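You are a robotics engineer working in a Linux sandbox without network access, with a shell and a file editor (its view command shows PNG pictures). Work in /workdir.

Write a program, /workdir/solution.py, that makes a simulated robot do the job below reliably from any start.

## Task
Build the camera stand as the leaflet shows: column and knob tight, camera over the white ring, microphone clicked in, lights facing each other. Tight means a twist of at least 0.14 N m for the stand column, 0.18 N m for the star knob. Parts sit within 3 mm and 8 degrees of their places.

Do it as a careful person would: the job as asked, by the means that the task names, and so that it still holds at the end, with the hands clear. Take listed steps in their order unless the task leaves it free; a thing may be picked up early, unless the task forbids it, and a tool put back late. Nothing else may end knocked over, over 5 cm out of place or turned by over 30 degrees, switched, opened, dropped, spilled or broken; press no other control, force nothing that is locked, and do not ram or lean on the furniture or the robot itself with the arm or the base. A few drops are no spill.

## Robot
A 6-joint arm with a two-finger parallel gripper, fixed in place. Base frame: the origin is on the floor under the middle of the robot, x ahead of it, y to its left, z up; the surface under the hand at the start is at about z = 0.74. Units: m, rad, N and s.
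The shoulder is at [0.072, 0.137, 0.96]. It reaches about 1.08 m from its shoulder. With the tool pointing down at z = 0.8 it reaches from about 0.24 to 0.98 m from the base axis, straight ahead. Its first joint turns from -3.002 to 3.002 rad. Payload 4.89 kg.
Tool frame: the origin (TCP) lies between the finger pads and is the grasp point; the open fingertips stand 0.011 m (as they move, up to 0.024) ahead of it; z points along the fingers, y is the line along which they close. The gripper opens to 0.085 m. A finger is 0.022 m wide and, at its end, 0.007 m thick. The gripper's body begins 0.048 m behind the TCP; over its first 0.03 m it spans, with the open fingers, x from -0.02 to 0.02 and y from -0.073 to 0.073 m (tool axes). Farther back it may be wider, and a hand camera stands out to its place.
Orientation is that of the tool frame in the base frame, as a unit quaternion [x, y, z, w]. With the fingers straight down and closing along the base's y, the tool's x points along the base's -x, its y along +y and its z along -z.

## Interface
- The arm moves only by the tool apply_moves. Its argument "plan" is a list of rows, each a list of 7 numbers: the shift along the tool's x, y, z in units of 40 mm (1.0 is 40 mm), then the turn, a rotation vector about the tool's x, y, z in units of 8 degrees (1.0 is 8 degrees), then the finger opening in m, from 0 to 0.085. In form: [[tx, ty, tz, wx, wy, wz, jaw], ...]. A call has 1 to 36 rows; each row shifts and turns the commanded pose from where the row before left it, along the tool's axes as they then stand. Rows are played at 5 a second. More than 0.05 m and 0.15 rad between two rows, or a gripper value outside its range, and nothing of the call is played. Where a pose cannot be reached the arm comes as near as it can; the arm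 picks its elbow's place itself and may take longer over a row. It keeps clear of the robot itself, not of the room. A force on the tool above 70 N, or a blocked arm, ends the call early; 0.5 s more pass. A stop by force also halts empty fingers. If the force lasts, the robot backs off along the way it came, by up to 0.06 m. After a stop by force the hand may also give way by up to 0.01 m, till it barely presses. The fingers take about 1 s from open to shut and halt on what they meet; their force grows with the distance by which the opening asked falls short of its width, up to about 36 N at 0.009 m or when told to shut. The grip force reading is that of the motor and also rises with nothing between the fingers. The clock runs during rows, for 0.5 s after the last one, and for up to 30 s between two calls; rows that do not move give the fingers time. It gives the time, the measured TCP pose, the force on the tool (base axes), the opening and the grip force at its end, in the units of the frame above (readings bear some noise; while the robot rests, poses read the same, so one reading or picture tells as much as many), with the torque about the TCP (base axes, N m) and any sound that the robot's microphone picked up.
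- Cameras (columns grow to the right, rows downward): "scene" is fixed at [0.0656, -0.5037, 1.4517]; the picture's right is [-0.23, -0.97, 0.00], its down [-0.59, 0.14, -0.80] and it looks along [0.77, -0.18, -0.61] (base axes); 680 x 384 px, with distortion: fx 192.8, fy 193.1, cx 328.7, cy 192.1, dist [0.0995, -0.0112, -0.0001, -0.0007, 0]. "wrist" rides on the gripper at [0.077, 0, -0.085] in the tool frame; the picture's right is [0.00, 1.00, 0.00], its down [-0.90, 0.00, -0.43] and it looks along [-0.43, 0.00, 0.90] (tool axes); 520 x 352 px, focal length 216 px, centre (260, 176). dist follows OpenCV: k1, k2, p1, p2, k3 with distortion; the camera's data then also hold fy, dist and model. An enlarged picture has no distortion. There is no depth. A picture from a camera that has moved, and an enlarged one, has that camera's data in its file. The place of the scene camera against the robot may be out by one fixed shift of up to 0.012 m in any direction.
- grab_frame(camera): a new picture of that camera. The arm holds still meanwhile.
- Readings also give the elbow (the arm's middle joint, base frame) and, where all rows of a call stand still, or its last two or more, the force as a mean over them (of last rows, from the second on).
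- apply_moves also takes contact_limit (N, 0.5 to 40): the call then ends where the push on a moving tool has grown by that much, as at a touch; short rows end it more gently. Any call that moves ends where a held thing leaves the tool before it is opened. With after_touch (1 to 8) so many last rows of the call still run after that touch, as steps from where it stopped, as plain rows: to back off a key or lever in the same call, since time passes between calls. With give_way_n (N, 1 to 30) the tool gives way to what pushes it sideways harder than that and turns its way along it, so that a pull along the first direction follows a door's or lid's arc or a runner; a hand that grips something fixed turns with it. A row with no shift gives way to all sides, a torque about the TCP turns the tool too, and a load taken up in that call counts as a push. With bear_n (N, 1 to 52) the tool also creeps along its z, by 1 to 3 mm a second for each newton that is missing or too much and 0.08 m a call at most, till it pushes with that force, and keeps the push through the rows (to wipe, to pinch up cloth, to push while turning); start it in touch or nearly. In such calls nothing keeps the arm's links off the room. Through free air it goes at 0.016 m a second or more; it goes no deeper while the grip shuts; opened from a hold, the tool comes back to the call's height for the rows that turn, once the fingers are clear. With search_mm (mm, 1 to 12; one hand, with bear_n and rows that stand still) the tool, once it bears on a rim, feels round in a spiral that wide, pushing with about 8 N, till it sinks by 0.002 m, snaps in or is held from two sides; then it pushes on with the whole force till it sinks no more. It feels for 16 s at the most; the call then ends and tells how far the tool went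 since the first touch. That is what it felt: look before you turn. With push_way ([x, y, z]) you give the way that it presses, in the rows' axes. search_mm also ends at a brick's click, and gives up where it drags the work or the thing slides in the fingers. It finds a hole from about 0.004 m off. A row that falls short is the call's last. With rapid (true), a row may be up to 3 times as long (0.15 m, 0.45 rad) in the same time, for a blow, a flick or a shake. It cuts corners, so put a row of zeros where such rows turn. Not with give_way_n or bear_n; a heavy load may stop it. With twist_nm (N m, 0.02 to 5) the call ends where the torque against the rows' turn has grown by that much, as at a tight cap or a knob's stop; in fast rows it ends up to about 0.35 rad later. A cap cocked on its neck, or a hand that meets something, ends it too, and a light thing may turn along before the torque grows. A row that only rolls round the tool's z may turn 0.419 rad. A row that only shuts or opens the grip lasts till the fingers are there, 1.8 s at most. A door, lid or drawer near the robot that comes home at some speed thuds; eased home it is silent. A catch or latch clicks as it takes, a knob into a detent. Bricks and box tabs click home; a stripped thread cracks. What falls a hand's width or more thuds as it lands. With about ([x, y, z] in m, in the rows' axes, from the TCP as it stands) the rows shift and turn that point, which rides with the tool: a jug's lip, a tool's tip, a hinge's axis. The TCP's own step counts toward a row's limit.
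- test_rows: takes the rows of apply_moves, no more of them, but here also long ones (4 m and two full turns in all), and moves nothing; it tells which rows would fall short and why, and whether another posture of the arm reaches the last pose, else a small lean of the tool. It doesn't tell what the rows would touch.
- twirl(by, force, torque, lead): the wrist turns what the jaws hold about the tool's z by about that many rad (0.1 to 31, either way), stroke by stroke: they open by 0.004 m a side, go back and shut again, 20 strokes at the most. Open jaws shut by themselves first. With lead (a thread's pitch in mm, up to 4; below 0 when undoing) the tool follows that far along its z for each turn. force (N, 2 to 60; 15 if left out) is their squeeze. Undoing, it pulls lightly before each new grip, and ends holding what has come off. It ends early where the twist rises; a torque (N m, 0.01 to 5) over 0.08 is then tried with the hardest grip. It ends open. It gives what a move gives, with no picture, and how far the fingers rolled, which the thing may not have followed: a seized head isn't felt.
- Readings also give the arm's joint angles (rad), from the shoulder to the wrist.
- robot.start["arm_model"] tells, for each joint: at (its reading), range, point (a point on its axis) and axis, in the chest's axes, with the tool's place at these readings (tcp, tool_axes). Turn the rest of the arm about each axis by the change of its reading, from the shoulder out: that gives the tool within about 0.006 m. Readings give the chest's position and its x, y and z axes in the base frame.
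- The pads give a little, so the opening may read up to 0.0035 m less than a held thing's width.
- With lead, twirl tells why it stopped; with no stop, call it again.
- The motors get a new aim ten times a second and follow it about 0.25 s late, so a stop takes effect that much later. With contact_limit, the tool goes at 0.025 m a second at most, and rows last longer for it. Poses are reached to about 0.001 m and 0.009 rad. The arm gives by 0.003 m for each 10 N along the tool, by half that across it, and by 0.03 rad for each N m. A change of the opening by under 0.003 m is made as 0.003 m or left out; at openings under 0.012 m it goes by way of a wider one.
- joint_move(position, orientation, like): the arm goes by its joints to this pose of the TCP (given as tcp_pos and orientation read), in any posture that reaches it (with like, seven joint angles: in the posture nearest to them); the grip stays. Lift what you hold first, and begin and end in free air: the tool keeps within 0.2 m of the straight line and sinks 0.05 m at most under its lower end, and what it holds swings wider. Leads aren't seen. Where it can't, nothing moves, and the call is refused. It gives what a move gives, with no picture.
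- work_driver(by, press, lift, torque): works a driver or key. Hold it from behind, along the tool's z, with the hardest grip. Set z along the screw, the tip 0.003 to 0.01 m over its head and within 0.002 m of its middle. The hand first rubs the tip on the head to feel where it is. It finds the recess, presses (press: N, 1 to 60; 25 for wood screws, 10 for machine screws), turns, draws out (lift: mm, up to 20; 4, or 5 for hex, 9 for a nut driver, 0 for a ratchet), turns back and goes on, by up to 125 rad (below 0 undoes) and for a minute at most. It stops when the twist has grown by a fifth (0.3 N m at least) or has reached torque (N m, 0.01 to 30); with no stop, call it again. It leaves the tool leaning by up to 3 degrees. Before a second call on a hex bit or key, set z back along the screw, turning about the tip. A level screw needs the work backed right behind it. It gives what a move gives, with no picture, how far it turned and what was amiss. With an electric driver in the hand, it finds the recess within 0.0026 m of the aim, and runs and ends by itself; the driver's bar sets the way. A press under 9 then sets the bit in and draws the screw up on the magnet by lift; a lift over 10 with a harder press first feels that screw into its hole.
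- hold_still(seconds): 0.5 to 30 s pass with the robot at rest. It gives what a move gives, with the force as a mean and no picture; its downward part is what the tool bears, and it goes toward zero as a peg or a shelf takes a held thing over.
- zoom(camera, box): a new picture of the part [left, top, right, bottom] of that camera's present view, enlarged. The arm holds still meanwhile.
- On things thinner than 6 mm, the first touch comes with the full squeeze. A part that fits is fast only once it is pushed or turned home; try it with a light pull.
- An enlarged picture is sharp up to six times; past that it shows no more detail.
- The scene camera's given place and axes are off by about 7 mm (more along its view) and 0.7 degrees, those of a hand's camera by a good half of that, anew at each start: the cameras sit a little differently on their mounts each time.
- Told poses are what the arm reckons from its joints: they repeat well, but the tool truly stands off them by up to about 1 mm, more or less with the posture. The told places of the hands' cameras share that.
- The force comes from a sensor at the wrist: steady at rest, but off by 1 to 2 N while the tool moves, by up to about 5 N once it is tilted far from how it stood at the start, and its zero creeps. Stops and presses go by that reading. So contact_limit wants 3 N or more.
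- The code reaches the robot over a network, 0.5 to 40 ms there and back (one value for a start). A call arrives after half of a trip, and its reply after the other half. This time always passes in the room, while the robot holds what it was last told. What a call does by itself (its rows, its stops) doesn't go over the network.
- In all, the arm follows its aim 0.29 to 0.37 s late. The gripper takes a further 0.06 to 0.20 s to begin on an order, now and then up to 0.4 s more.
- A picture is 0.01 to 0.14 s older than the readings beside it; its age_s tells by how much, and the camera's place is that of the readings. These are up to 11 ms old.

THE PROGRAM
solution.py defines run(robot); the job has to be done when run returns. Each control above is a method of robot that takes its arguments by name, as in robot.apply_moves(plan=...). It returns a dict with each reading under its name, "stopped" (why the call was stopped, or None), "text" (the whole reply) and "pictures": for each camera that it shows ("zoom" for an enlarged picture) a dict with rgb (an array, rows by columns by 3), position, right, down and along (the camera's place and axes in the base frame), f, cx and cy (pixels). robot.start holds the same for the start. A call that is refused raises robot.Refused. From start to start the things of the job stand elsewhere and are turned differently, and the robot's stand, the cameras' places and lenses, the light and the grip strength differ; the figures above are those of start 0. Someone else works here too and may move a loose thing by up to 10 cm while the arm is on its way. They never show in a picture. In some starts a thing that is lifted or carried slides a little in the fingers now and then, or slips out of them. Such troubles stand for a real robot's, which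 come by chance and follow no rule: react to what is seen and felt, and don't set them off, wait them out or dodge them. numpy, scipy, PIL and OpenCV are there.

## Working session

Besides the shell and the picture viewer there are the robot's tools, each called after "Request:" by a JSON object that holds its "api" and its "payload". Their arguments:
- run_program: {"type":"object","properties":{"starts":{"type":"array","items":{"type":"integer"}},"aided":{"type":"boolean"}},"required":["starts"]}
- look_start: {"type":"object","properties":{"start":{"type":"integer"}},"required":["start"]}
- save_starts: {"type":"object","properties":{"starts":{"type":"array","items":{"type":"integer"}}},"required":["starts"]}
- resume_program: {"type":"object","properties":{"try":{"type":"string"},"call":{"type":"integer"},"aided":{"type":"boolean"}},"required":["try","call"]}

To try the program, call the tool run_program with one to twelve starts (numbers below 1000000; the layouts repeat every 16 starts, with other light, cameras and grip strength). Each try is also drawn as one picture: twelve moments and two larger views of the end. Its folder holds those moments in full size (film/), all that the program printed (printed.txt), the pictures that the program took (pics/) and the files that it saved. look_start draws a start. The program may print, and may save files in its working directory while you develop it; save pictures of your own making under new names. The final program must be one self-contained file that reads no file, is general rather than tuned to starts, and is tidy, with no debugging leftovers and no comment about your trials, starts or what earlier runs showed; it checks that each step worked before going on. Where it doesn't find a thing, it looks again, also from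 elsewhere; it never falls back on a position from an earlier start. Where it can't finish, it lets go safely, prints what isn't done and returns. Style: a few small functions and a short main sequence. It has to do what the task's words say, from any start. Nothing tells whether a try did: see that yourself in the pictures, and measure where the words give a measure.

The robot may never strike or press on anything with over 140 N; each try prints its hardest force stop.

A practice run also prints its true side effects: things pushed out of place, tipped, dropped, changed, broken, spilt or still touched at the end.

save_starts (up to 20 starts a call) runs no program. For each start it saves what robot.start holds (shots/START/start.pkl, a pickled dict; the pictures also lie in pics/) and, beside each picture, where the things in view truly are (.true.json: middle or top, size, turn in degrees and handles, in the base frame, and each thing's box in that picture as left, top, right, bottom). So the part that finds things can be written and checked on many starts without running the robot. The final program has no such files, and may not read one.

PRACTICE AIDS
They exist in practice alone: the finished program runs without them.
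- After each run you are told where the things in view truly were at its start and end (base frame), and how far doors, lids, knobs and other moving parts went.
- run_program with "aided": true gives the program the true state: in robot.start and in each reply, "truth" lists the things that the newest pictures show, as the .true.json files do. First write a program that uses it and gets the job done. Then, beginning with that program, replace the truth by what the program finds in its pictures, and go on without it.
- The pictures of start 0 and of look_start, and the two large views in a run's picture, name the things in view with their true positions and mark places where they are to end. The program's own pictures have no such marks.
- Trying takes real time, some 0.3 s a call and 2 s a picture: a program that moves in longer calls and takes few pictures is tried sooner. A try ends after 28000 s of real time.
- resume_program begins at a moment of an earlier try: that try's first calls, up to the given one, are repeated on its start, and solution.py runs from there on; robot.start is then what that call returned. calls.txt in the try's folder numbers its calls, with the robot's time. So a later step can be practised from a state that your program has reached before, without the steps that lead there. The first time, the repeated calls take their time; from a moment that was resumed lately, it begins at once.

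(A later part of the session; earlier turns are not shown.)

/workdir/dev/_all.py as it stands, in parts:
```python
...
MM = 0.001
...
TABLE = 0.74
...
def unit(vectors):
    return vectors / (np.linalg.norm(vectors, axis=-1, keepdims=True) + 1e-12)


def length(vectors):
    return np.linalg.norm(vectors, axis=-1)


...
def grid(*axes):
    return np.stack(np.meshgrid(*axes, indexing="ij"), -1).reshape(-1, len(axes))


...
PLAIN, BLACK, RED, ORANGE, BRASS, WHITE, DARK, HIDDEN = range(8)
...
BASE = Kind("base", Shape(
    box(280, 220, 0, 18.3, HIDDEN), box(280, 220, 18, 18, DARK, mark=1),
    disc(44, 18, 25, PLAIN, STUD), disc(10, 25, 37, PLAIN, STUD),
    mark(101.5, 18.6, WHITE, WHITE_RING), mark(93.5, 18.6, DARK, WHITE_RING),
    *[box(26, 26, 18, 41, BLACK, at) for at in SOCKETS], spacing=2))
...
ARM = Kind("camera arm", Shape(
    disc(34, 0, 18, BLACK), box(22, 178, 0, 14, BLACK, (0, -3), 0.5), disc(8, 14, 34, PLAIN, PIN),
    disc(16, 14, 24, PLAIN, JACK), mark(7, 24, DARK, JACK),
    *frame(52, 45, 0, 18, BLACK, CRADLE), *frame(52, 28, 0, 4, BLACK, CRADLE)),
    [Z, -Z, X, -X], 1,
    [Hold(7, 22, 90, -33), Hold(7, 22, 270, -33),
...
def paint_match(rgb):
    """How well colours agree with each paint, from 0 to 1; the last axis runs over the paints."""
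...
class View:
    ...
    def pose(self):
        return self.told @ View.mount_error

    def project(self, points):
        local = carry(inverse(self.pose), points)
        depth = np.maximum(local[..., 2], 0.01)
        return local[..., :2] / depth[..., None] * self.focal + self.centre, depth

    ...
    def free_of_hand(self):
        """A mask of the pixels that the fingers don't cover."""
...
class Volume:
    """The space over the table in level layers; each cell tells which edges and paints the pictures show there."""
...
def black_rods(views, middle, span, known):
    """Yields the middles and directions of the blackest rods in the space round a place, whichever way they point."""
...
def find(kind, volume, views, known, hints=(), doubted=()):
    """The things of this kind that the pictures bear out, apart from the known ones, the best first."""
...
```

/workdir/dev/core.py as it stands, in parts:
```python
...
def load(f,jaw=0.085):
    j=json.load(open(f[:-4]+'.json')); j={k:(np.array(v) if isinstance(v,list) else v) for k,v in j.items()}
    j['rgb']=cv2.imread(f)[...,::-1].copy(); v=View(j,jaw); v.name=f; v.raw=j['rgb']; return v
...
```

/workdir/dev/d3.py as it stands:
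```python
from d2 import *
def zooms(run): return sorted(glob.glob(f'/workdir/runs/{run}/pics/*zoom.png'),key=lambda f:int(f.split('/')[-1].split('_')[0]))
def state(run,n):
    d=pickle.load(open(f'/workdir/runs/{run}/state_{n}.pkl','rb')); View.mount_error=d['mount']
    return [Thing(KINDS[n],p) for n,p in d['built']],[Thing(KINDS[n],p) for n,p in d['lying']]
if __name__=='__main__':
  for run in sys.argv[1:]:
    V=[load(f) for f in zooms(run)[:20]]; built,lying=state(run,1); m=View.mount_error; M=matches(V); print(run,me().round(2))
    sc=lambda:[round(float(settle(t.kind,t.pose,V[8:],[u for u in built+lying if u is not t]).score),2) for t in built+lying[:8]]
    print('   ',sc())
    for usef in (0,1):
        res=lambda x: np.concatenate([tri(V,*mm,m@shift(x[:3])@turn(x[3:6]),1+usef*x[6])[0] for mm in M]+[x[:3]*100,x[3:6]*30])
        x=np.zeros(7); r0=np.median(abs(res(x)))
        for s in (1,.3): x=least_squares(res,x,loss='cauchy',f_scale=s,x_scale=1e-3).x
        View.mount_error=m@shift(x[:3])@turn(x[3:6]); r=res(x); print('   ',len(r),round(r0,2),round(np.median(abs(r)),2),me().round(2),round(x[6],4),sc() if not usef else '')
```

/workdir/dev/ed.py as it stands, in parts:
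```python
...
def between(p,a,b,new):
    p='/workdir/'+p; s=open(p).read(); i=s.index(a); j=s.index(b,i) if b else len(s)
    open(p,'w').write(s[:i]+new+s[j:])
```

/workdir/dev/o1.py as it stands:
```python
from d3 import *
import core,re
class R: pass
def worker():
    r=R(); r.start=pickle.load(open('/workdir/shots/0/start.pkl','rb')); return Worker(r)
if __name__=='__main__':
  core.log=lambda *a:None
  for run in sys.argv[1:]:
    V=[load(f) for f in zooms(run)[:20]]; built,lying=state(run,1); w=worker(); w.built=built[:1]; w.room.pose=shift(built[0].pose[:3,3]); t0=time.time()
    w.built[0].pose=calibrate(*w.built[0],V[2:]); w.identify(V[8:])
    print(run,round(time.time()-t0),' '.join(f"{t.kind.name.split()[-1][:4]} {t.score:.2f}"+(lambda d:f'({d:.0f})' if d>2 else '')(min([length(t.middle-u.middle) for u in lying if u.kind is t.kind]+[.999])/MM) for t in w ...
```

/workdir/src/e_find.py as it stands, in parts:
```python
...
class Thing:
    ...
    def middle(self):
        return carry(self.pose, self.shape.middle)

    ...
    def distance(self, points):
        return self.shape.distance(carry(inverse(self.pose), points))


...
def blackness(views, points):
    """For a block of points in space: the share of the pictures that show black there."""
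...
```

```bash
cd /workdir; cat src/i_job.py; cat dev/e12.py; cat dev/mk.sh; cat dev/e8.py; cat dev/e11.py
```

```text
# ---------------------------------------------------------------- the leaflet's steps

Thread = namedtuple("Thread", "pitch twist tool_height width")
Step = namedtuple("Step", "kind parent seat depth thread")
THREAD_LENGTH = 6 * MM
DABS = sorted((((1.5 * i + 0.75 * (j % 2)) * MM, 1.3 * j * MM) for i, j in product(range(-4, 5), range(-2, 3))),
              key=lambda dab: np.hypot(dab[0], 1.7 * dab[1]))[:23]


def step(kind, parent, at, height, depth, yaw=0, thread=None):
    """A part goes onto built thing number parent; it sinks by depth from where the two first meet."""
    return Step(kind, parent, shift(np.array([*at, height]) * MM) @ turn(yaw * DEG * Z), depth * MM, thread)


STEPS = [step(COLUMN, 0, STUD, 25, 12, thread=Thread(1.5, 0.14, 141 * MM, 30 * MM)),
         step(COLLAR, 1, (0, 0), 130, 55),
         step(ARM, 1, (0, 0), 146, 39),
         step(WASHER, 1, (0, 0), 164, 21),
         step(KNOB, 1, (0, 0), 173, 12, thread=Thread(1.25, 0.18, 35 * MM, 42 * MM)),
         step(WEIGHT, 3, PIN, 14, 20),
         step(CUBE, 3, CRADLE, -4, 22),
         step(MIC, 3, JACK, 15, 9),
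         step(POST, 0, SOCKETS[0], 18.5, 22.5),
         step(POST, 0, SOCKETS[1], 18.5, 22.5),
         step(LIGHT, 9, (0, 0), 85, 15, yaw=-90),
         step(LIGHT, 10, (0, 0), 85, 15, yaw=90)]


def line_up(worker, step):
    """Brings the held part just over its place, measuring both; returns the tool's pose for the seated part."""
    parent, mouth = worker.built[step.parent], carry(step.seat, step.depth * Z)
    others, above = worker.around(parent), raised(step.depth + 0.02)
    views = worker.close_ups(parent, above(parent.pose @ step.seat @ worker.grip_pose), carry(parent.pose, mouth), 0.04)
    slack = [2 * MM, 2 * MM, 0.7 * MM, 0.002, 0.002, 0.01 if parent.kind in (ARM, POST) else 0.002]
    pose = fit(*parent, views, slack, 4 * MM, others, centre=mouth)
    score = agreement(parent.shape, pose, views, others)
    seen = Thing(parent.kind, pose); seen.score = score
    check('parent', seen, (carry(pose, mouth) - carry(parent.pose, mouth)) / MM, round(rotation_between(parent.pose, pose)[2] / DEG, 1))
    if score < 0.35:
        raise Lost(f"the {parent.kind.name} is not where it was")
    worker.move_built(shift((carry(pose, mouth) - carry(parent.pose, mouth)) * [1, 1, 0]) @ worker.built[0].pose)
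    worker.measure_held()
    seated = pose @ step.seat @ worker.grip_pose
    if rate(seated[None], worker.arm.width, worker.obstacles(), above)[0] > 12:
        raise Trouble(f"the {step.kind.name} doesn't sit in the fingers as it should")
    worker.go(raised(step.depth + 8 * MM)(seated))
    worker.arm.trim(seated, inverse(worker.grip_pose)[:3, 3])
    log('trimmed', ((worker.arm.pose - seated) @ inverse(worker.grip_pose))[:3, 3] / MM)
    return seated


def lower(worker, step, seated):
    """Lowers the held part into its place; where it meets a rim, it is dabbed round about. Tells whether it went in.

    A part that has slid out of the fingers a little is home too early: it then shows by not getting away sideways.
    """
    arm, over, lowest, bound = worker.arm, worker.arm.aim, np.inf, 0
    arm.sounds = ""
    rest, across = seated[2, 3] + THREAD_LENGTH * bool(step.thread), unit(seated[:3, 1] * [1, 1, 0])
    for forth, side in DABS:
        if forth or side:
            arm.follow([raised(3 * MM)(arm.aim)])
            aside = shift(forth * np.cross(across, Z) + side * across + (arm.aim - over)[2, 3] * Z) @ over
            bound += not arm.follow([aside], contact_limit=5) or arm.height < seated[2, 3] + step.depth - 2 * MM
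        if arm.sink(min(seated[2, 3] + step.depth, lowest) - 3 * MM, 7, MM):
            arm.sink(rest - 6 * MM, 8)
        log('lowered', (arm.pose - seated)[:3, 3] / MM, arm.force, bound)
        if rest + 3 * MM < arm.height < lowest - 0.7 * MM:
            arm.press(9, give_way_n=2)
            log('searched', (arm.pose - seated)[:3, 3] / MM, arm.force)
        worker.check_grip()
        lowest = min(lowest, arm.height)
        if step.kind is MIC and (arm.height < rest + 5 * MM or bound > 4 or "snap" in arm.sounds):
            return click_in(arm)
        if (arm.height < rest + 3.5 * MM or bound > 4) and (not step.thread or is_caught(arm)):
            arm.ease_off()
            return True
    return False


def is_caught(arm):
    """Feels whether the held part is on its stud: then it can't be moved sideways."""
    low = arm.aim
    arm.follow([raised(1.5 * MM)(low)])
    caught = not arm.follow([arm.aim @ shift(k * 0.5 * MM * Y) for k in range(1, 9)], contact_limit=4)
    log('caught', caught, (inverse(low) @ arm.pose)[:3, 3] / MM, arm.force)
    arm.follow([raised(1.5 * MM)(low), low])
    return caught


def click_in(arm):
    """Pushes a plug till it is heard to click or holds against a light pull."""
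    for force in (18, 24):
        if "snap" not in arm.sounds:
            arm.press(force)
        if "snap" in arm.sounds:
            return True
        pushed, height = arm.aim, arm.height
        arm.follow([raised(k * MM)(pushed) for k in range(1, 6)], contact_limit=6)
        holds = arm.height < height + 1.5 * MM
        log('pull', holds, arm.force, (arm.height - height) / MM)
        arm.follow([pushed])
        if holds:
            return True
    return False


def screw_tight(worker, part, thread):
    """Runs a part down its thread from above, and feels with a last stroke that it is tight."""
    arm = worker.arm
    tools = np.array([part.pose @ turn(k * 15 * DEG * Z) @ shift(thread.tool_height * Z) @ DOWN for k in range(24)])
    tool = tools[np.abs(posture(tools)[1]).argmin()]
    arm.jaw = thread.width + 16 * MM
    worker.go(backed_off(tool, 0.035))
    arm.follow([tool], contact_limit=8)
    for _ in range(5):
        reply = arm.note(worker.robot.twirl(by=25, force=30, torque=1.3 * thread.twist, lead=thread.pitch))
        arm.aim, arm.jaw = arm.pose, arm.width
        if reply["stopped"] and feels_tight(arm, thread):
            return worker.let_go(thread.width)
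    worker.let_go(thread.width)
    raise Trouble(f"the {part.kind.name} doesn't get tight")


def feels_tight(arm, thread):
    arm.follow(glide(arm.aim, arm.aim @ turn(-posture(arm.aim)[1] * Z)))
    before = arm.reply["moment"][2]
    arm.set_jaw(0)
    stopped = not arm.follow([arm.aim @ turn(k * 2.5 * DEG * Z) for k in range(1, 15)], twist_nm=2 * thread.twist)
    log('tight?', stopped, arm.reply['moment'][2] - before, arm.width)
    return abs(arm.width - thread.width) < 4 * MM and (stopped or abs(arm.reply["moment"][2] - before) > 1.3 * thread.twist)


def misfit(part, seat):
    """How far a part stands from its seat: sideways, upwards, and by what angle."""
    offset = part.pose[:3, 3] - seat[:3, 3]
    angle = min(length(rotation_between(pose, seat)) for pose in part.pose @ part.kind.turns)
    if part.kind.spins > 4:
        angle = length(swing(part.pose[:3, 2], Z))
    return length(offset[:2]), offset[2], angle


def is_seated(part, seat, high=0.0):
    sideways, upwards, angle = misfit(part, seat)
    return sideways < 4 * MM and -3.5 * MM < upwards < 3 * MM + high and angle < 8 * DEG


def mount(worker, step):
    """Does one step of the leaflet, from wherever its part is now."""
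    seat = worker.built[step.parent].pose @ step.seat
    parts = [worker.held] if worker.held else [thing for thing in worker.lying if thing.kind is step.kind]
    if not parts:
        raise Lost(f"the {step.kind.name} is nowhere to be seen")
    part = min(parts, key=lambda thing: (not is_seated(thing, seat, THREAD_LENGTH), -thing.middle[2].round(2), -thing.score))
    if worker.held or step.kind is MIC or not is_seated(part, seat, THREAD_LENGTH * bool(step.thread)):
        if not worker.held:
            worker.take(part, seat, step.depth + 0.02)
        if not lower(worker, step, line_up(worker, step)):
            worker.lift(worker.grip_pose)
            raise Trouble(f"the {step.kind.name} didn't go into its place")
        worker.let_go()
        seat = worker.built[step.parent].pose @ step.seat
        if step.thread:
            worker.inspect(part, worker.arm.aim)
    if step.thread and is_seated(part, seat, THREAD_LENGTH):
        part.pose = raised(misfit(part, seat)[1])(seat)
        screw_tight(worker, part, step.thread)
        part.pose = seat
    if step.kind is not MIC:
        worker.inspect(part, worker.arm.aim)
        log('misfit', np.array(misfit(part, seat)) / [MM, MM, DEG])
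        if not is_seated(part, seat):
            raise Trouble(f"the {step.kind.name} doesn't sit in its place")
    part.pose = seat
    worker.lying.remove(part)
    worker.built.append(part)


def measure_arm(worker):
    """Measures how far the camera arm is turned from the white ring."""
    column, beam = worker.built[1], worker.built[3]
    cradle, seat, others = carry(beam.pose, np.array([*CRADLE, 9]) * MM), column.pose @ STEPS[2].seat, worker.around(beam)
    views = [worker.look(cradle, cradle + beam.pose[:3, :3] @ [x, 0, 0.23], 0.07) for x in (-0.06, 0.06)]
    guesses = sorted((beam.pose @ turn(angle * DEG * Z) for angle in np.arange(-30, 31, 1.5)),
                     key=lambda pose: -agreement(beam.shape, pose, views, others, 2 * MM))
    slack = [0.5 * MM] * 3 + [0.03, 0.03, 0.05]
    pose = max((fit(beam.shape, pose, views, slack, 5 * MM, others, centre=0 * Z) for pose in guesses[:3]),
               key=lambda pose: agreement(beam.shape, pose, views, others))
    seen = Thing(ARM, pose); seen.score = agreement(beam.shape, pose, views, others)
    check('arm yaw', seen, round(rotation_between(seat, pose)[2] / DEG, 2))
    if agreement(beam.shape, pose, views, others) < SURE:
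        raise Lost("the camera arm is not where it was")
    angle = rotation_between(seat, pose)[2]
    beam.pose = seat @ turn(angle * Z)
    for thing, step in zip(worker.built[1:], STEPS):
        if step.parent == 3:
            thing.pose = beam.pose @ step.seat
    return angle


def align_arm(worker):
    """Swings the camera arm over the white ring, with a finger against its cradle."""
    arm, beam, play = worker.arm, worker.built[3], 5 * MM
    for attempt in range(4):
        angle = measure_arm(worker)
        if abs(angle) < (0.8 + 0.5 * attempt) * DEG:
            return
        arm.jaw = 52 * MM + 2 * play
        tools = np.array([beam.pose @ shift(np.array([*CRADLE, 4]) * MM + fingertip(arm.jaw) * Z) @ turn(yaw * DEG * Z) @ DOWN
                          for yaw in (90, 270)])
        tool = tools[rate(tools, 52 * MM, worker.obstacles(), backed_off).argmin()]
        sweep = -angle - np.sign(angle) * play / length(np.array(CRADLE) * MM)
        worker.go(backed_off(tool))
        if arm.follow([tool], contact_limit=5):
            shares = np.linspace(0, 1, int(abs(sweep) / (0.6 * DEG)) + 2)
            arm.follow([turn_about(beam.pose[:3, 3], share * sweep * Z) @ tool for share in shares], contact_limit=6)
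        arm.set_jaw(0.075)
        arm.follow([backed_off(arm.aim)], contact_limit=8)
        beam.pose = beam.pose @ turn(-angle * Z)
    raise Trouble("the camera arm doesn't swing over the white ring")


def caught_on_stand(worker):
    """A list with the next part in it, if that has fallen onto its place and stayed there."""
    for step in STEPS[len(worker.built) - 1:][:1]:
        kind, seat = step.kind, worker.built[step.parent].pose @ step.seat
        middle = carry(seat, kind.shape.middle + step.depth / 2 * Z)
        views = [worker.look(middle, middle + [x, y, 0.25], kind.shape.radius + 0.03)
                 for x, y in ((-0.14, 0.1), (-0.14, -0.1), (0.04, 0))]
        rises, yaws = np.arange(0, step.depth + 0.012, 4 * MM), range(-28, 29, 4) if kind.spins < ROUND else [0]
        guesses = [raised(rise)(seat) @ turn(yaw * DEG * Z) for rise, yaw in product(rises, yaws)]
        guesses.sort(key=lambda pose: -agreement(kind.shape, pose, views, worker.built, 2 * MM))
        part = max((polish(Thing(kind, pose), views, worker.built) for pose in guesses[:3]), key=lambda thing: thing.score)
        check('perched', part)
        doubted = any(other.kind is kind and alike(kind, part.pose, other.pose) for other in worker.doubted[-1:])
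        if part.score > 0.45 and not doubted:
            return [part]
    return []


def persist(worker, job, *arguments):
    """Tries a job till it works, looking over the table anew where something was lost."""
    lost = False
    for attempt in range(12):
        try:
            if lost:
                worker.identify(worker.overview(attempt), [worker.held] if worker.held else caught_on_stand(worker))
            if worker.held and attempt % 2 == 0:
                worker.put_aside()
            if attempt and len(worker.built) > 3:
                measure_arm(worker)
            return job(worker, *arguments)
        except (Trouble, worker.robot.Refused) as trouble:
            print(f"Trouble: {trouble}.")
            log('TROUBLE', trouble)
            lost = isinstance(trouble, Lost)
    raise Trouble("the same step failed again and again")


def build(worker):
    if not worker.built:
        worker.take_stock()
    for step in STEPS[len(worker.built) - 1:]:
        dump(worker, str(len(worker.built)) + ' ' + step.kind.name)
        persist(worker, mount, step)
        if step.kind in (WASHER, KNOB, MIC) or step is STEPS[-1]:
            persist(worker, align_arm)


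def withdraw(worker):
    """Sets down whatever is still held, and takes the hand clear."""
    with suppress(Trouble, worker.robot.Refused):
        if worker.held:
            worker.put_aside()
    if worker.held:
        worker.arm.sink(TABLE, 5)
        worker.let_go()
    with suppress(Trouble, worker.robot.Refused):
        worker.go(shift(HOME + 0.08 * Z) @ DOWN)


def run(robot):
    worker = Worker(robot)
    try:
        build(worker)
        print("The camera stand is built.")
    except (Trouble, robot.Refused) as trouble:
        left = [step.kind.name for step in STEPS[max(len(worker.built) - 1, 0):]]
        print(f"Not done: {trouble}. Still to be mounted: {', '.join(left) or 'nothing'}.")
    finally:
        withdraw(worker)


def body(w):
    rng=np.random.default_rng(int(w.robot.start['pictures']['wrist']['rgb'].sum())); left={}; plain=w.arm.travel
    def travel(poses):
        n=len(w.built)
        if w.held and left.setdefault(n,2 if w.held.kind is ARM else 0 if rng.random()<.25 else 1)>0 and rng.random()<.3:
            left[n]-=1; k=rng.integers(len(poses)); rows=w.arm.rows(poses[:k+3])[-36:]
            if len(poses[:k+3])<=30:
                for r in rows[max(len(rows)-3,0):]: r[6]=min(w.arm.width+.012,.085)
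                w.arm.note(w.robot.apply_moves(plan=rows+[[0.]*6+[rows[-1][6]]]*2 if len(rows)<35 else rows)); w.arm.aim=w.arm.pose
                log('DROP',w.held.kind.name,w.in_hand(w.arm.pose)[0].middle)
                w.arm.set_jaw(0); return True
        return plain(poses)
    w.arm.travel=travel
    build(w)
run=harness(body)
#!/bin/bash
# usage: mk.sh [experiment file]
cd /workdir
cat src/*.py dev/x_log.py $1 > solution.py
python3 -c "import ast;ast.parse(open('/workdir/solution.py').read())"
run=harness(build)
def body(w):
    t=w.arm.reply['time_s']; f=min([(972,'031_start106/state_1.pkl'),(1310,'031_start107/state_3.pkl'),(1390,'031_start108/state_3.pkl')],key=lambda e:abs(e[0]-t))[1]
    restore(w,'/workdir/runs/'+f); w.arm.aim=w.arm.pose; NOW[0]=STEPS[len(w.built)-1].kind.name
    w.identify(w.overview(1), caught_on_stand(w))
    persist(w, mount, STEPS[len(w.built)-1])
run=harness(body)
```

```bash
cd /workdir; cat dev/x_log.py; cat dev/f.sh; for s in 112 114 116; do echo == $s; ls runs/034_start$s; tail -5 runs/034_start$s/calls.txt; tail -5 runs/034_start$s/printed.txt; tail -8 runs/034_start$s/log.txt; done
```

```text
import json, os, pickle, time
np.set_printoptions(precision=4, suppress=True, linewidth=200)
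CALLS = [0, 0.0]; SEEN = {}; LAST = []; TRUE = {}; NOW = ['']
def me(): return np.r_[View.mount_error[:3,3]/MM, Rotation.from_matrix(View.mount_error[:3,:3]).as_rotvec()/DEG].round(2)
def log(*a):
    with open('log.txt', 'a') as f: print(f'[{CALLS[0]} {CALLS[1]:.0f}s]', *[np.round(x, 3 if abs(x).max() < 1.5 else 1) if isinstance(x, np.ndarray) else x for x in a], file=f)
class Spy:
    def __init__(self, robot): self.r = robot; self.start = robot.start; self.Refused = robot.Refused; [SEEN.setdefault(t['name'], []).append(t['centre']) for t in robot.start.get('truth', []) if t['centre'] not in SEEN.get(t['name'], [])]
    def __getattr__(self, name):
        def call(**kw):
            r = getattr(self.r, name)(**kw); CALLS[0] += 1; CALLS[1] = r.get('time_s', CALLS[1])
            if (r.get('stopped') and 'as much as was asked' not in r['text']) or name == 'twirl' or 'heard' in r or 'bear_n' in kw:
                log('  <', {k: v for k, v in kw.items() if k not in ('plan', 'push_way')}, ' | '.join(l.replace('the force on the tool changed by as much as was asked; the commanded pose now lies on the row\'s line, as far along as the tool got', 'touch') for l in r['text'].split('\n') if not l.startswith(('time_s', 'orientation', 'joint', 'elbow', 'chest', 'truth', 'finger_force', 'tcp', 'moment', 'grip'))))
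            if name in ('zoom', 'grab_frame'): LAST[:] = r.get('truth', [])
            for t in r.get('truth', []) if name in ('zoom', 'grab_frame') else []:
                old = SEEN.setdefault(t['name'], []); TRUE[t['name'], tuple(t['centre'])] = (CALLS[0], t)
                if not any(length(np.array(t['centre']) - o) < .004 for o in old):
                    if len(old) >= 1 + (t['name'] in ('lamp post', 'film light')) and t['name'] != NOW[0]: log('   MOVED', t['name'], t['centre'], t.get('yaw'), t.get('tilt'))
                    old.append(t['centre'])
            return r
        return call
KINDS = {k.name: k for k in list(globals().values()) if isinstance(k, Kind)}
def dump(w, name):
    d = dict(mount=View.mount_error, aim=w.arm.aim, jaw=w.arm.jaw, room=w.room.pose, built=[(t.kind.name, t.pose) for t in w.built], lying=[(t.kind.name, t.pose) for t in w.lying], call=CALLS[0], held=w.held and (w.lying.index(w.held), w.grip_pose))
    pickle.dump(d, open(f'state_{name.split()[0]}.pkl', 'wb')); log('===== STATE', name); NOW[0] = name.split(' ', 1)[-1]
def restore(w, f):
    d = pickle.load(open(f, 'rb')); View.mount_error = d['mount']; w.arm.aim = d['aim']; w.arm.jaw = d['jaw']; w.room.pose = d['room']; CALLS[0] = d['call']
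    w.built = [Thing(KINDS[n], p) for n, p in d['built']]; w.lying = [Thing(KINDS[n], p) for n, p in d['lying']]
    if d.get('held'): w.held, w.grip_pose = w.lying[d['held'][0]], d['held'][1]
NAMES = {'base': 'stand base', 'white board': 'white parts', 'cream board': 'cream parts'}
def check(tag, th, *more):
    name = NAMES.get(th.kind.name, th.kind.name); since = CALLS[0] - (1 if tag == 'held' else 45 if tag in ('found', 'base') else 7)
    T = [t for (n, c), (k, t) in TRUE.items() if name in n and k > since and 'yaw' in t]; tilt = np.arccos(np.clip(th.pose[2, 2], -1, 1)) / DEG; err = f'at {th.middle.round(3)} tilt {tilt:.0f}'
    if T:
        t = min(T, key=lambda t: length(th.middle - t['centre'])); e = (th.middle - t['centre']) / MM
        if th.kind in FURNITURE: e[2] = 0
        dy = (np.arctan2(th.pose[1, 0], th.pose[0, 0]) / DEG - t['yaw'] + 180 / th.kind.spins) % (360 / th.kind.spins) - 180 / th.kind.spins
        err = f"err {e.round(1)} tilt {tilt:.0f}v{t['tilt']}" + (f' yaw {dy:.1f}' if th.kind.spins < 6 and tilt < 30 else '') + (' BAD' if length(e) > 4 or abs(tilt - t['tilt']) > 8 else '')
    log(tag, th.kind.name, round(float(th.score), 2), err, *more)
def final(w):
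    b = w.built[0].pose; w.held = None; w.arm.set_jaw(.085); w.look(b[:3, 3] + .1 * Z, b[:3, 3] + [-.12, 0, .48], .22, 0)
    T = [t for t in LAST if 'stand base' in t['name']]
    if not T: return
    B = shift([*T[0]['centre'][:2], TABLE]) @ turn(T[0]['yaw'] * DEG * Z); poses = [b]; out = []
    for st in STEPS:
        p = poses[st.parent] @ st.seat; poses.append(p); m = carry(p, st.kind.shape.middle)
        T = [t for t in LAST if t['name'] == st.kind.name]
        if not T: out.append(st.kind.name + ' unseen'); continue
        t = min(T, key=lambda t: length(m - t['centre'])); e = (t['centre'] - m) / MM; n = st.kind.spins
        dy = (t['yaw'] - np.arctan2(p[1, 0], p[0, 0]) / DEG + 180 / n) % (360 / n) - 180 / n if n < 6 else 0
        out.append(f"{st.kind.name.split()[-1]} {length(e):.1f}" + (f" dz{e[2]:.1f}" if abs(e[2]) > 1 else '') + (f" y{dy:.0f}" if abs(dy) > 1 else '') + (f" t{t['tilt']}" if t['tilt'] > 1 else '') + (' FAIL' if length(e) > 3.2 or abs(dy) > 6 or t['tilt'] > 6 else ''))
    log('FINAL', ', '.join(out))
def tell(w, *names):
    r = w.robot.grab_frame(camera='scene'); r2 = w.robot.grab_frame(camera='wrist')
    for t in r.get('truth', []) + r2.get('truth', []):
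        if any(n in t['name'] for n in names): log('TRUTH', t['name'], t['centre'], t.get('yaw'), t.get('tilt'), t.get('foot_top_z'))
def harness(body, state=None):
    def run(robot):
        import traceback
        robot = Spy(robot)
        if 'wrist' not in robot.start.get('pictures', {}):
            pics = robot.grab_frame(camera='wrist')['pictures']
            robot.start = {**robot.start, **({} if 'tcp_pos' in robot.start else robot.hold_still(seconds=.5)), 'pictures': pics}
        n = CALLS[0]; w = Worker(robot)
        if state: restore(w, '/workdir/runs/' + state); CALLS[0] += n
        try: body(w)
        except Exception: log('CRASH', traceback.format_exc()[-900:])
        try: withdraw(w); final(w)
        except Exception: log(traceback.format_exc()[-500:])
        log('END', round(time.process_time()), 's cpu')
    return run
#!/bin/bash
# f.sh run from to [width] [grep -v pattern]
awk -v a=$2 -v b=$3 '{n=substr($1,2)+0} n>=a && n<=b' /workdir/runs/$1/log.txt | grep -v -E "${5:-found|  <|pressed}" | cut -c1-${4:-150}; echo
== 112
calls.txt
film
film.png
log.txt
pics
printed.txt
solution.py
52 113.5 s apply_moves
53 113.6 s zoom
54 115.9 s apply_moves
55 117.2 s apply_moves
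56 117.3 s zoom
[22 48s] calibrated [ 0.679 -0.032  0.74 ] [0.684 0.694 0.754 0.752 0.719 0.715] [-1.   2.6  1.  -0.  -0.2  0.3]
[56 117s] recalibrated [-1.   2.7  1.4  0.  -0.2  0.6]
[56 117s] base base 0.67 err [-0.2 -0.   0. ] tilt 0v0 yaw -0.5
[56 117s] found cream board 0.68 err [0.2 0.1 0. ] tilt 0v0 yaw -0.2 [0.48]
[56 117s] found white board 0.56 err [0.1 0.6 0. ] tilt 0v0 yaw 0.0 []
[56 117s] found leaflet 0.6 err [0.9 1.6 0. ] tilt 27v0 yaw -0.2 BAD [0.39]
== 114
calls.txt
film
film.png
log.txt
pics
printed.txt
solution.py
54 114.2 s apply_moves
55 115.4 s apply_moves
56 115.4 s zoom
57 117.9 s apply_moves
58 118.0 s zoom
[25 51s] calibrated [ 0.623 -0.193  0.74 ] [0.694 0.695 0.76  0.701 0.731 0.721] [-0.3 -4.1 -4.6 -0.4  0.2 -0.2]
[58 118s] recalibrated [-0.4 -3.9 -4.3 -0.4  0.2 -0.1]
[58 118s] base base 0.64 err [ 1.3 -0.3  0. ] tilt 0v0 yaw -0.0
[58 118s] found cream board 0.67 err [ 0.4 -0.2  0. ] tilt 0v0 yaw 0.0 [0.45]
[58 118s] found white board 0.53 err [0.3 0.1 0. ] tilt 0v0 yaw 0.0 [0.28]
[58 118s] found leaflet 0.56 err [0.7 0.8 0. ] tilt 27v0 yaw 0.5 BAD [0.1]
== 116
calls.txt
film
film.png
log.txt
pics
printed.txt
solution.py
51 106.9 s apply_moves
52 112.0 s apply_moves
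53 112.0 s zoom
54 114.5 s apply_moves
55 114.5 s zoom
[21 46s] calibrated [ 0.658 -0.238  0.74 ] [0.718 0.721 0.727 0.732 0.714 0.711] [-1.1  0.7 -7.2  0.3  0.1  0. ]
[55 114s] recalibrated [-1.1  1.4 -6.   0.4  0.1  0.2]
[55 114s] base base 0.67 err [0.4 0.  0. ] tilt 0v0 yaw 0.5
[55 114s] found cream board 0.64 err [-0.3 -0.2  0. ] tilt 0v0 yaw 0.0 [0.41]
[55 114s] found white board 0.54 err [-0.6 -0.7  0. ] tilt 0v0 yaw 0.0 [0.28]
[55 114s] found leaflet 0.59 err [0.  0.1 0. ] tilt 27v0 yaw 0.0 BAD [0.41]
```

```bash
cd /workdir; cat dev/b1.py dev/b3.py dev/tl.py dev/s2.py dev/final.py; cat dev/ed.py
```

```text
from m1 import *
from o1 import worker
import core
def boot(run):
    """worker with base and parts as found from the run's first pictures"""
    f=f'/workdir/dev/boot_{run}.pkl'; w=worker()
    if not os.path.exists(f):
        V=[load(z) for z in zooms(run)[:20]]; View.mount_error=np.eye(4)
        b=find(BASE,Volume(V[:2],(0.68,-0.1),(0.42,0.6)),V[:2],[])[0]
        calibrate(*b,V[2:6]); b.pose=calibrate(*b,V[2:8]); b.pose=calibrate(*b,V[2:]); w.built=[b]; w.room.pose=shift(b.pose[:3,3]); w.identify(V[8:])
        pickle.dump((View.mount_error,[(t.kind.name,t.pose) for t in w.built+w.lying]),open(f,'wb'))
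    View.mount_error,T=pickle.load(open(f,'rb')); T=[Thing(KINDS[n],p) for n,p in T]; w.built,w.lying=T[:1],T[1:]; w.room.pose=shift(T[0].pose[:3,3]); return w
def upto(w,n):
    for st in STEPS[:n]:
        t=[t for t in w.lying if t.kind is st.kind][0]; w.lying.remove(t); t.pose=w.built[st.parent].pose@st.seat; w.built.append(t)
if __name__=='__main__':
    run='031_start106'; w=boot(run); Zs=zooms(run)
    for k in (0,1,2):
        V=[load(f,0.0) for f in Zs[len(Zs)-15*k-15:len(Zs)-15*k-3]]
        vol=Volume(V,w.room.pose[:2,3]+[.1,0],(.44,.68)); known=w.built+[t for t in w.lying if t.kind in FURNITURE or t.kind is ARM]
        for up in [X,*[unit(X+s*Z) for s in (-.12,-.2,-.28)]]:
            for p in islice(vol.candidates(COLUMN,up,3),2):
                t=settle(COLUMN,p,V,known); print(k,up.round(2),Thing(COLUMN,p).middle.round(3),t.middle.round(3),t.pose[:3,2].round(2),round(t.score,2),[o.kind.name for o in known if overlap(Thing(COLUMN,p),o)],[o.kind.name for o in known if overlap(t,o)])
from b1 import *
import core
def mkstate(run,n):
    w=boot(run); upto(w,n-1)
    d=dict(mount=View.mount_error,aim=np.eye(4),jaw=.085,room=w.room.pose,built=[(t.kind.name,t.pose) for t in w.built],lying=[(t.kind.name,t.pose) for t in w.lying],call=0,held=None)
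    pickle.dump(d,open(f'/workdir/runs/{run}/state_{n}.pkl','wb')); return w
if __name__=='__main__':
  core.log=lambda *a:print('   ',*a) if a[0]=='grip' else None
  print(len(grips_of(ARM)))
  for run,n,a,jaw in (('031_start106',1,15,0),('031_start107',3,15,.085),('031_start108',3,33,.085)):
    w=mkstate(run,n); Zs=zooms(run); V=[load(f,jaw) for f in Zs[len(Zs)-a:len(Zs)-a+12]]; t0=time.time(); w.identify(V); st=STEPS[n-1]
    t=[t for t in w.lying if t.kind is st.kind][0]; print(run,t.score,t.middle,t.pose[2,:3],time.time()-t0); t0=time.time()
    g,s,l,stop=w.choose_grip(t,w.built[st.parent].pose@st.seat,st.depth+.02); print(g.width,(t.pose@g.poses[s])[:3,2],None if stop is None else (stop[2,:3],(stop@g.poses[l])[:3,2]),time.time()-t0)
import sys,glob,cv2,numpy as np
# tl.py run cols scale i j k ...   (indices into the run's zoom pictures)
fs=sorted(glob.glob(f'/workdir/runs/{sys.argv[1]}/pics/*zoom.png'),key=lambda f:int(f.split('/')[-1].split('_')[0])); cols=int(sys.argv[2]); sc=float(sys.argv[3])
calls=[int(l.split()[0]) for l in open(f'/workdir/runs/{sys.argv[1]}/calls.txt') if l.split()[-1]=='zoom']
ims=[]
for a in sys.argv[4:]:
    i=int(a) if a[0]!='c' else int(np.argmin(np.abs(np.array(calls)-int(a[1:]))))
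    im=cv2.resize(cv2.imread(fs[i]),None,fx=sc,fy=sc,interpolation=cv2.INTER_AREA if sc<1 else cv2.INTER_CUBIC); cv2.putText(im,f'{i} c{calls[i]}',(3,14),0,.5,(0,255,255),1); ims.append(im)
while len(ims)%cols: ims.append(ims[0]*0)
cv2.imwrite('/workdir/pics/o.png',np.vstack([np.hstack(ims[i:i+cols]) for i in range(0,len(ims),cols)]))
import re,glob,sys,collections
# compact summary: FINAL line's notable items, troubles, dab counts
for d in sorted(glob.glob(f'/workdir/runs/{sys.argv[1]}*')):
    L=open(d+'/log.txt').read().split('\n'); out=[]; n=collections.Counter(); k=''
    for l in L:
        m=re.search(r'STATE (\d+) (.*)',l)
        if m: k=m[1]+m[2].split()[-1][:4]
        if 'lowered' in l: n[k]+=1
        if 'caught False' in l: out.append(k+':uncaught')
        if re.search(r'(inspect|held|parent|arm yaw).*BAD',l): out.append(k+':BAD'+l.split()[2]+l.split()[0])
        if 'TROUBLE' in l: out.append(k+':T'+l.split()[0])
        if 'CRASH' in l: out.append('CRASH')
        if 'FINAL' in l: fin=[p.strip() for p in l.split('FINAL')[1].split(',') if 'FAIL' in p or re.search(r' [ty]-?[2-9]| [2-9]\.\d|unseen',p)]
    print(d.split('_start')[1],'; '.join(fin)[:110],'|',' '.join(out)[:150],'| dabs',{k:v for k,v in n.items() if v>1})
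import glob,re,ast
s="".join(open(f).read().rstrip('\n')+'\n\n\n' for f in sorted(glob.glob('/workdir/src/*.py'))).rstrip('\n')+'\n'
out=[]
for l in s.split('\n'):
    t=l.strip()
    if re.match(r'(log|check|dump)\(',t) or t.startswith('raw = ') or re.match(r'seen = Thing\(.*; seen\.score',t): continue
    out.append(l)
s='\n'.join(out)
a="    if not worker.built:\n        worker.take_stock()\n    for step in STEPS[len(worker.built) - 1:]:\n"
assert a in s
s=s.replace(a,"    worker.take_stock()\n    for step in STEPS:\n")
ast.parse(s); open('/workdir/solution.py','w').write(s)
print(len(s.split('\n')),'lines; longest',max(map(len,s.split('\n'))))
def edit(p, *pairs):
    p='/workdir/'+p; s=open(p).read()
    for a,b in pairs:
        assert s.count(a)==1,(p,a,s.count(a))
        s=s.replace(a,b)
    open(p,'w').write(s)
def between(p,a,b,new):
    p='/workdir/'+p; s=open(p).read(); i=s.index(a); j=s.index(b,i) if b else len(s)
    open(p,'w').write(s[:i]+new+s[j:])
```

```bash
cd /workdir/dev; cat core.py m1.py o1.py d3.py | head -80; cat > mem1.py <<'E'
from b1 import *
import resource,tracemalloc
run='034_start112'
V=[load(z) for z in zooms(run)[:20]]; w=worker()
def rss(t): print(t,resource.getrusage(0).ru_maxrss//1024,'MB',round(time.process_time(),1))
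rss('start')
b=find(BASE,Volume(V[:2],(0.68,-0.1),(0.42,0.6)),V[:2],[])[0]; rss('base')
vol=Volume(V[8:],b.pose[:2,3]+[.1,0],(.44,.68)); rss('vol')
find(ARM,vol,V[8:],[b]); rss('arm')
list(black_rods(V[8:],b.pose[:3,3],.23,[b])); rss('rods')
E
python3 mem1.py
```

```text
import os
os.environ['OMP_NUM_THREADS']=os.environ['OPENBLAS_NUM_THREADS']='1'
import glob,json,sys,os,pickle,time
_src="".join(open(f).read() for f in sorted(glob.glob("/workdir/src/*.py")))+open("/workdir/dev/x_log.py").read()
open('/workdir/dev/_all.py','w').write(_src)
exec(compile(_src,'/workdir/dev/_all.py','exec'))
np.set_printoptions(precision=4,suppress=True,linewidth=200)
def load(f,jaw=0.085):
    j=json.load(open(f[:-4]+'.json')); j={k:(np.array(v) if isinstance(v,list) else v) for k,v in j.items()}
    j['rgb']=cv2.imread(f)[...,::-1].copy(); v=View(j,jaw); v.name=f; v.raw=j['rgb']; return v
def save(f,im): cv2.imwrite(f,np.ascontiguousarray(im[...,::-1]))
def tile(ims,cols):
    h=max(i.shape[0] for i in ims);w=max(i.shape[1] for i in ims)
    ims=[cv2.copyMakeBorder(i,0,h-i.shape[0],0,w-i.shape[1],0) for i in ims]
    while len(ims)%cols: ims.append(ims[0]*0)
    return np.vstack([np.hstack(ims[i:i+cols]) for i in range(0,len(ims),cols)])
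def draw(view,items,sc=1,gamma=0.8,others=()):
    im=(255*(view.raw/255.)**gamma).astype(np.uint8)
    if sc!=1: im=cv2.resize(im,None,fx=sc,fy=sc,interpolation=cv2.INTER_CUBIC)
    for shape,pose in items:
        e=measure_edges(shape,pose,view,2*MM,[o for o in list(others) if o[1] is not pose])
        if e is None: continue
        sup=(e.strength*np.exp(-0.5*(e.offsets/np.maximum(.6*MM,e.pixel)[:,None])**2)).max(1)
        for p,s in zip((view.project(e.points)[0]+.5)*sc-.5,sup):
            cv2.circle(im,tuple(int(round(x*4)) for x in p),4,(0,255,0) if s>.35 else (255,0,255),-1,cv2.LINE_AA,2)
    return im
def ortho(v,pose,w,h,res,grid=0.01,gamma=.7):
    xs=np.arange(-w,w,res);ys=np.arange(h,-h,-res)
    P=pose[:3,3]+xs[None,:,None]*pose[:3,0]+ys[:,None,None]*pose[:3,1]
    im=cv2.remap(v.raw,v.project(P)[0].astype(np.float32),None,cv2.INTER_CUBIC)
    im=(255*(im/255.)**gamma).astype(np.uint8)
    if grid:
        for k in range(-int(w/grid),int(w/grid)+1):
            for l in range(-int(h/grid),int(h/grid)+1):
                cv2.circle(im,(int(round((k*grid+w)/res)),int(round((h-l*grid)/res))),2 if k==0 or l==0 else 1,(255,0,255) if k==0 or l==0 else (0,255,0),-1)
    return im
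def fitdims(make,P,poses,viewsets,free,slack=[.005]*3+[.1]*3,reaches=(4,3,2,1.5,1,1,1),mount=False):
    """make(P)->Shape ; joint fit of poses (one for each view set), dims, optionally the mount"""
    P=dict(P); poses=list(poses); n=len(poses); nf=len(free); N=6*n+nf+6
    prior=np.diag(1/np.square(list(slack)*n+[3*MM]*nf+([5*MM]*3+[.01]*3 if mount else [1e-8]*6)))
    drift=np.zeros(N)
    for reach in reaches:
        S=make(P); found=[];Js=[]
        dS=[make({**P,k:P[k]+0.01}).solids for k in free]
        for i,(pose,views) in enumerate(zip(poses,viewsets)):
            for v in views:
                e=measure_edges(S,pose,v,reach*MM)
                if e is None: continue
                J=np.zeros((len(e.points),N)); J[:,6*i:6*i+6]=rigid_jacobian(e,carry(pose,S.middle))
                loc=carry(inverse(pose),e.points); nl=e.pulls@pose[:3,:3]
                c=np.array([s.centre for s in S.solids])[e.groups//3];h=np.array([s.half for s in S.solids])[e.groups//3]
                u=np.where(h>1e-6,(loc-c)/np.maximum(h,1e-6),0)
                for k,sol in enumerate(dS):
                    c2=np.array([s.centre for s in sol])[e.groups//3];h2=np.array([s.half for s in sol])[e.groups//3]
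                    J[:,6*n+k]=(((c2-c)+u*(h2-h))*nl).sum(1)/(0.01*MM)
                J[:,-6:]=-rigid_jacobian(e,v.pose[:3,3])@np.kron(np.eye(2),v.pose[:3,:3])
                found.append(e);Js.append(J)
        st=solve(found,Js,prior,drift*0,reach*MM,max(reach/6,.25)*MM)
        for i in range(n): poses[i]=shift(st[6*i:6*i+3])@turn_about(carry(poses[i],S.middle),st[6*i+3:6*i+6])@poses[i]
        for k,name in enumerate(free): P[name]+=st[6*n+k]/MM
        View.mount_error=View.mount_error@shift(st[-6:-3])@turn(st[-3:])
    print({k:round(float(P[k]),2) for k in free})
    return P,poses
def me(): return np.r_[View.mount_error[:3,3]/MM,Rotation.from_matrix(View.mount_error[:3,:3]).as_rotvec()/DEG]
def ps(p): return np.r_[p[:3,3],Rotation.from_matrix(p[:3,:3]).as_euler('xyz')/DEG]
from d3 import *
def zc(run,c):
    calls=[int(l.split()[0]) for l in open(f'/workdir/runs/{run}/calls.txt') if l.split()[-1]=='zoom']
    fs=zooms(run); return [f for f,k in zip(fs,calls) if k<=c]
def insp(run,kind):
    return [int(re.match(r'\[(\d+)',l)[1]) for l in open(f'/workdir/runs/{run}/log.txt') if f'inspect {kind}' in l]
import re
if __name__=='__main__':
  sets=[];ims=[]
  make=lambda P: Shape(disc(P['p'],0,9,BRASS),disc(P['b'],P['b0'],33,BLACK),disc(P['h'],P['h0'],50,BLACK,fillet=P['f0']),disc(P['h'],40,P['h1'],BLACK,fillet=P['f1']))
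  for run in ['024_start17','024_start23','024_start24','024_start25','024_start26','024_start31']:
    built,lying=state(run,8); mic=[t for t in lying if t.kind is MIC][0]
    V=[load(f) for f in zc(run,insp(run,'microphone')[0])[-3:]]
    t=polish(mic,V,built); res=[]
    for f0,f1 in [(4,4),(1.5,4),(2.5,5),(1.5,6),(1.5,8),(2.5,7),(3,9)]:
start 154 MB 0.9
base 300 MB 2.9
vol 342 MB 6.6
arm 342 MB 17.1
rods 611 MB 19.6
```

```bash
cd /workdir/dev; cp -r ../src ../src_v4; python3 - <<'E'
from ed import *
between('src/e_find.py','def blackness(','def propped_arms','''def blackness(views, level, rises):
    """For a level grid of points, raised by each of the rises: the share of the pictures that show black there."""
    totals = np.zeros((*level.shape[:2], len(rises), 2), np.float32)
    for view in views:
        free = view.free_of_hand().astype(np.float32)
        layers = np.dstack([paint_match(view.rgb)[..., BLACK] * free, free])
        for k, rise in enumerate(rises):
            totals[:, :, k] += cv2.remap(layers, view.project(level + rise * Z)[0].astype(np.float32), None, cv2.INTER_NEAREST)
    return totals[..., 0] / (totals[..., 1] + 0.5)


def black_rods(views, middle, span, known):
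    """Yields the middles and directions of the blackest rods in the space round a place, whichever way they point."""
    cell, low = 5 * MM, np.array([*(middle[:2] - [0.34, 0.6]), TABLE])
    level = low + cell * grid(np.arange(150), np.arange(240), [0]).reshape(150, 240, 3)
    black = blackness(views, level, cell * np.arange(52)) ** 3 + 1e-6
    dark = np.argwhere(black >= np.quantile(black, 0.98))
    for thing in known:
        black[tuple(dark[thing.distance(low + cell * dark) < 4 * MM].T)] = 1e-6
    weights = black[tuple(dark.T)].astype(float) ** 2
    one, other = np.random.default_rng(0).choice(dark, (2, 200000), p=weights / weights.sum())
    middles, ways = (one + other) / 2, unit(other - one)
    scores = sum(map_coordinates(black, (middles + along / cell * ways).T, order=1)
                 for along in np.linspace(-span / 2, span / 2, 24)) * (length(other - one) > 0.04 / cell)
    for _ in range(2):
        best = scores.argmax()
        yield low + cell * middles[best], ways[best]
        scores[(length(middles - middles[best]) < 0.08 / cell) & (np.abs(ways @ ways[best]) > 0.95)] = 0


''')
E
python3 mem1.py; python3 b3.py
```

```text
start 154 MB 0.9
base 300 MB 3.0
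vol 334 MB 6.7
arm 334 MB 16.8
rods 334 MB 18.4
903
031_start106 0.5635422025124315 [ 0.9116 -0.1021  0.762 ] [ 0.9768  0.0075 -0.2142] 66.36068773269653
    grip stand column 2.31 direct 3.86 lean 105 stop [[1.0, -0.0, 0.0], [0.596, -0.161, 0.773]]
0.028 [ 0.0455  0.0094 -0.9989] (array([1., 0., 0.]), array([ 0.2588, -0.    , -0.9659])) 2.2284059524536133
031_start107 0.5540077549321597 [ 0.6739 -0.2645  0.779 ] [ 0.9944 -0.1054  0.0079] 67.55217576026917
    grip camera arm 5.16 direct inf lean 90 stop [[0.0, 0.788, 0.616], [0.658, -0.247, 0.779]]
0.014 [-0.0655  0.0829 -0.9944] (array([0.788 , 0.    , 0.6157]), array([ 0.    ,  0.6157, -0.788 ])) 3.1699559688568115
031_start108 0.5657447977034714 [ 0.6142 -0.1901  0.8543] [-0.0008 -0.9716  0.2368] 61.77764821052551
    grip camera arm 1.13 direct 1.13 lean 30 stop None
0.022 [-0.0979  0.7163 -0.6909] None 0.09602189064025879
```

```bash
cd /workdir; grep -n -E "STATE|DROP|TROUBLE|FINAL|END|MOVED" runs/034_start120/log.txt | cut -c1-200 | head -70
```

```text
19:[59 118s] ===== STATE 1 stand column
24:[75 161s] DROP stand column [ 0.671 -0.239  0.946]
25:[77 166s] TROUBLE the stand column slipped out of the fingers
59:[194 592s] ===== STATE 2 stop collar
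65:[212 641s] DROP stop collar [ 0.718 -0.145  0.931]
66:[214 647s] TROUBLE the stop collar slipped out of the fingers
93:[304 892s] ===== STATE 3 camera arm
98:[321 960s]    MOVED microphone [0.84, -0.548, 0.759] -110.0 91
101:[329 986s] DROP camera arm [ 0.664 -0.211  0.975]
102:[331 992s] TROUBLE the camera arm slipped out of the fingers
119:[379 1126s] ===== STATE 4 brass washer
125:[397 1201s] DROP brass washer [ 0.705 -0.126  0.992]
126:[399 1207s] TROUBLE the brass washer slipped out of the fingers
146:[460 1393s] TROUBLE the arm was stopped on its way: stopped in row 2: the force on the tool passed its limit at 86 N (the readings are from after the stop); the commanded pose is now the measured 
166:[518 1564s] TROUBLE the arm was stopped on its way: stopped in row 3: the force on the tool passed its limit at 84 N (the readings are from after the stop); the commanded pose is now the measured 
186:[578 1746s] TROUBLE the arm was stopped on its way: stopped in row 2: the force on the tool passed its limit at 86 N (the readings are from after the stop); the commanded pose is now the measured 
206:[639 1948s] TROUBLE the arm was stopped on its way: stopped in row 3: the force on the tool passed its limit at 81 N (the readings are from after the stop); the commanded pose is now the measured 
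226:[695 2118s] TROUBLE the arm was stopped on its way: stopped in row 3: the force on the tool passed its limit at 82 N (the readings are from after the stop); the commanded pose is now the measured 
246:[758 2298s] TROUBLE the arm was stopped on its way: stopped in row 2: the force on the tool passed its limit at 89 N (the readings are from after the stop); the commanded pose is now the measured 
266:[821 2495s] TROUBLE the arm was stopped on its way: stopped in row 3: the force on the tool passed its limit at 84 N (the readings are from after the stop); the commanded pose is now the measured 
286:[877 2654s] TROUBLE the arm was stopped on its way: stopped in row 3: the force on the tool passed its limit at 84 N (the readings are from after the stop); the commanded pose is now the measured 
306:[935 2851s] TROUBLE the arm was stopped on its way: stopped in row 3: the force on the tool passed its limit at 84 N (the readings are from after the stop); the commanded pose is now the measured 
326:[998 3029s] TROUBLE the arm was stopped on its way: stopped in row 2: the force on the tool passed its limit at 87 N (the readings are from after the stop); the commanded pose is now the measured 
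346:[1057 3171s] TROUBLE the arm was stopped on its way: stopped in row 3: the force on the tool passed its limit at 78 N (the readings are from after the stop); the commanded pose is now the measured
361:[1064 3189s] FINAL column 0.5, collar 0.1, arm 1.0 dz-1.0 t3, washer 184.1 dz-170.5 FAIL, knob 403.8 dz-190.0 FAIL, counterweight 370.5 dz-177.0 FAIL, camera 273.7 dz-159.0 y-26 FAIL, microphone 4
362:[1064 3189s] END 1515 s cpu
```

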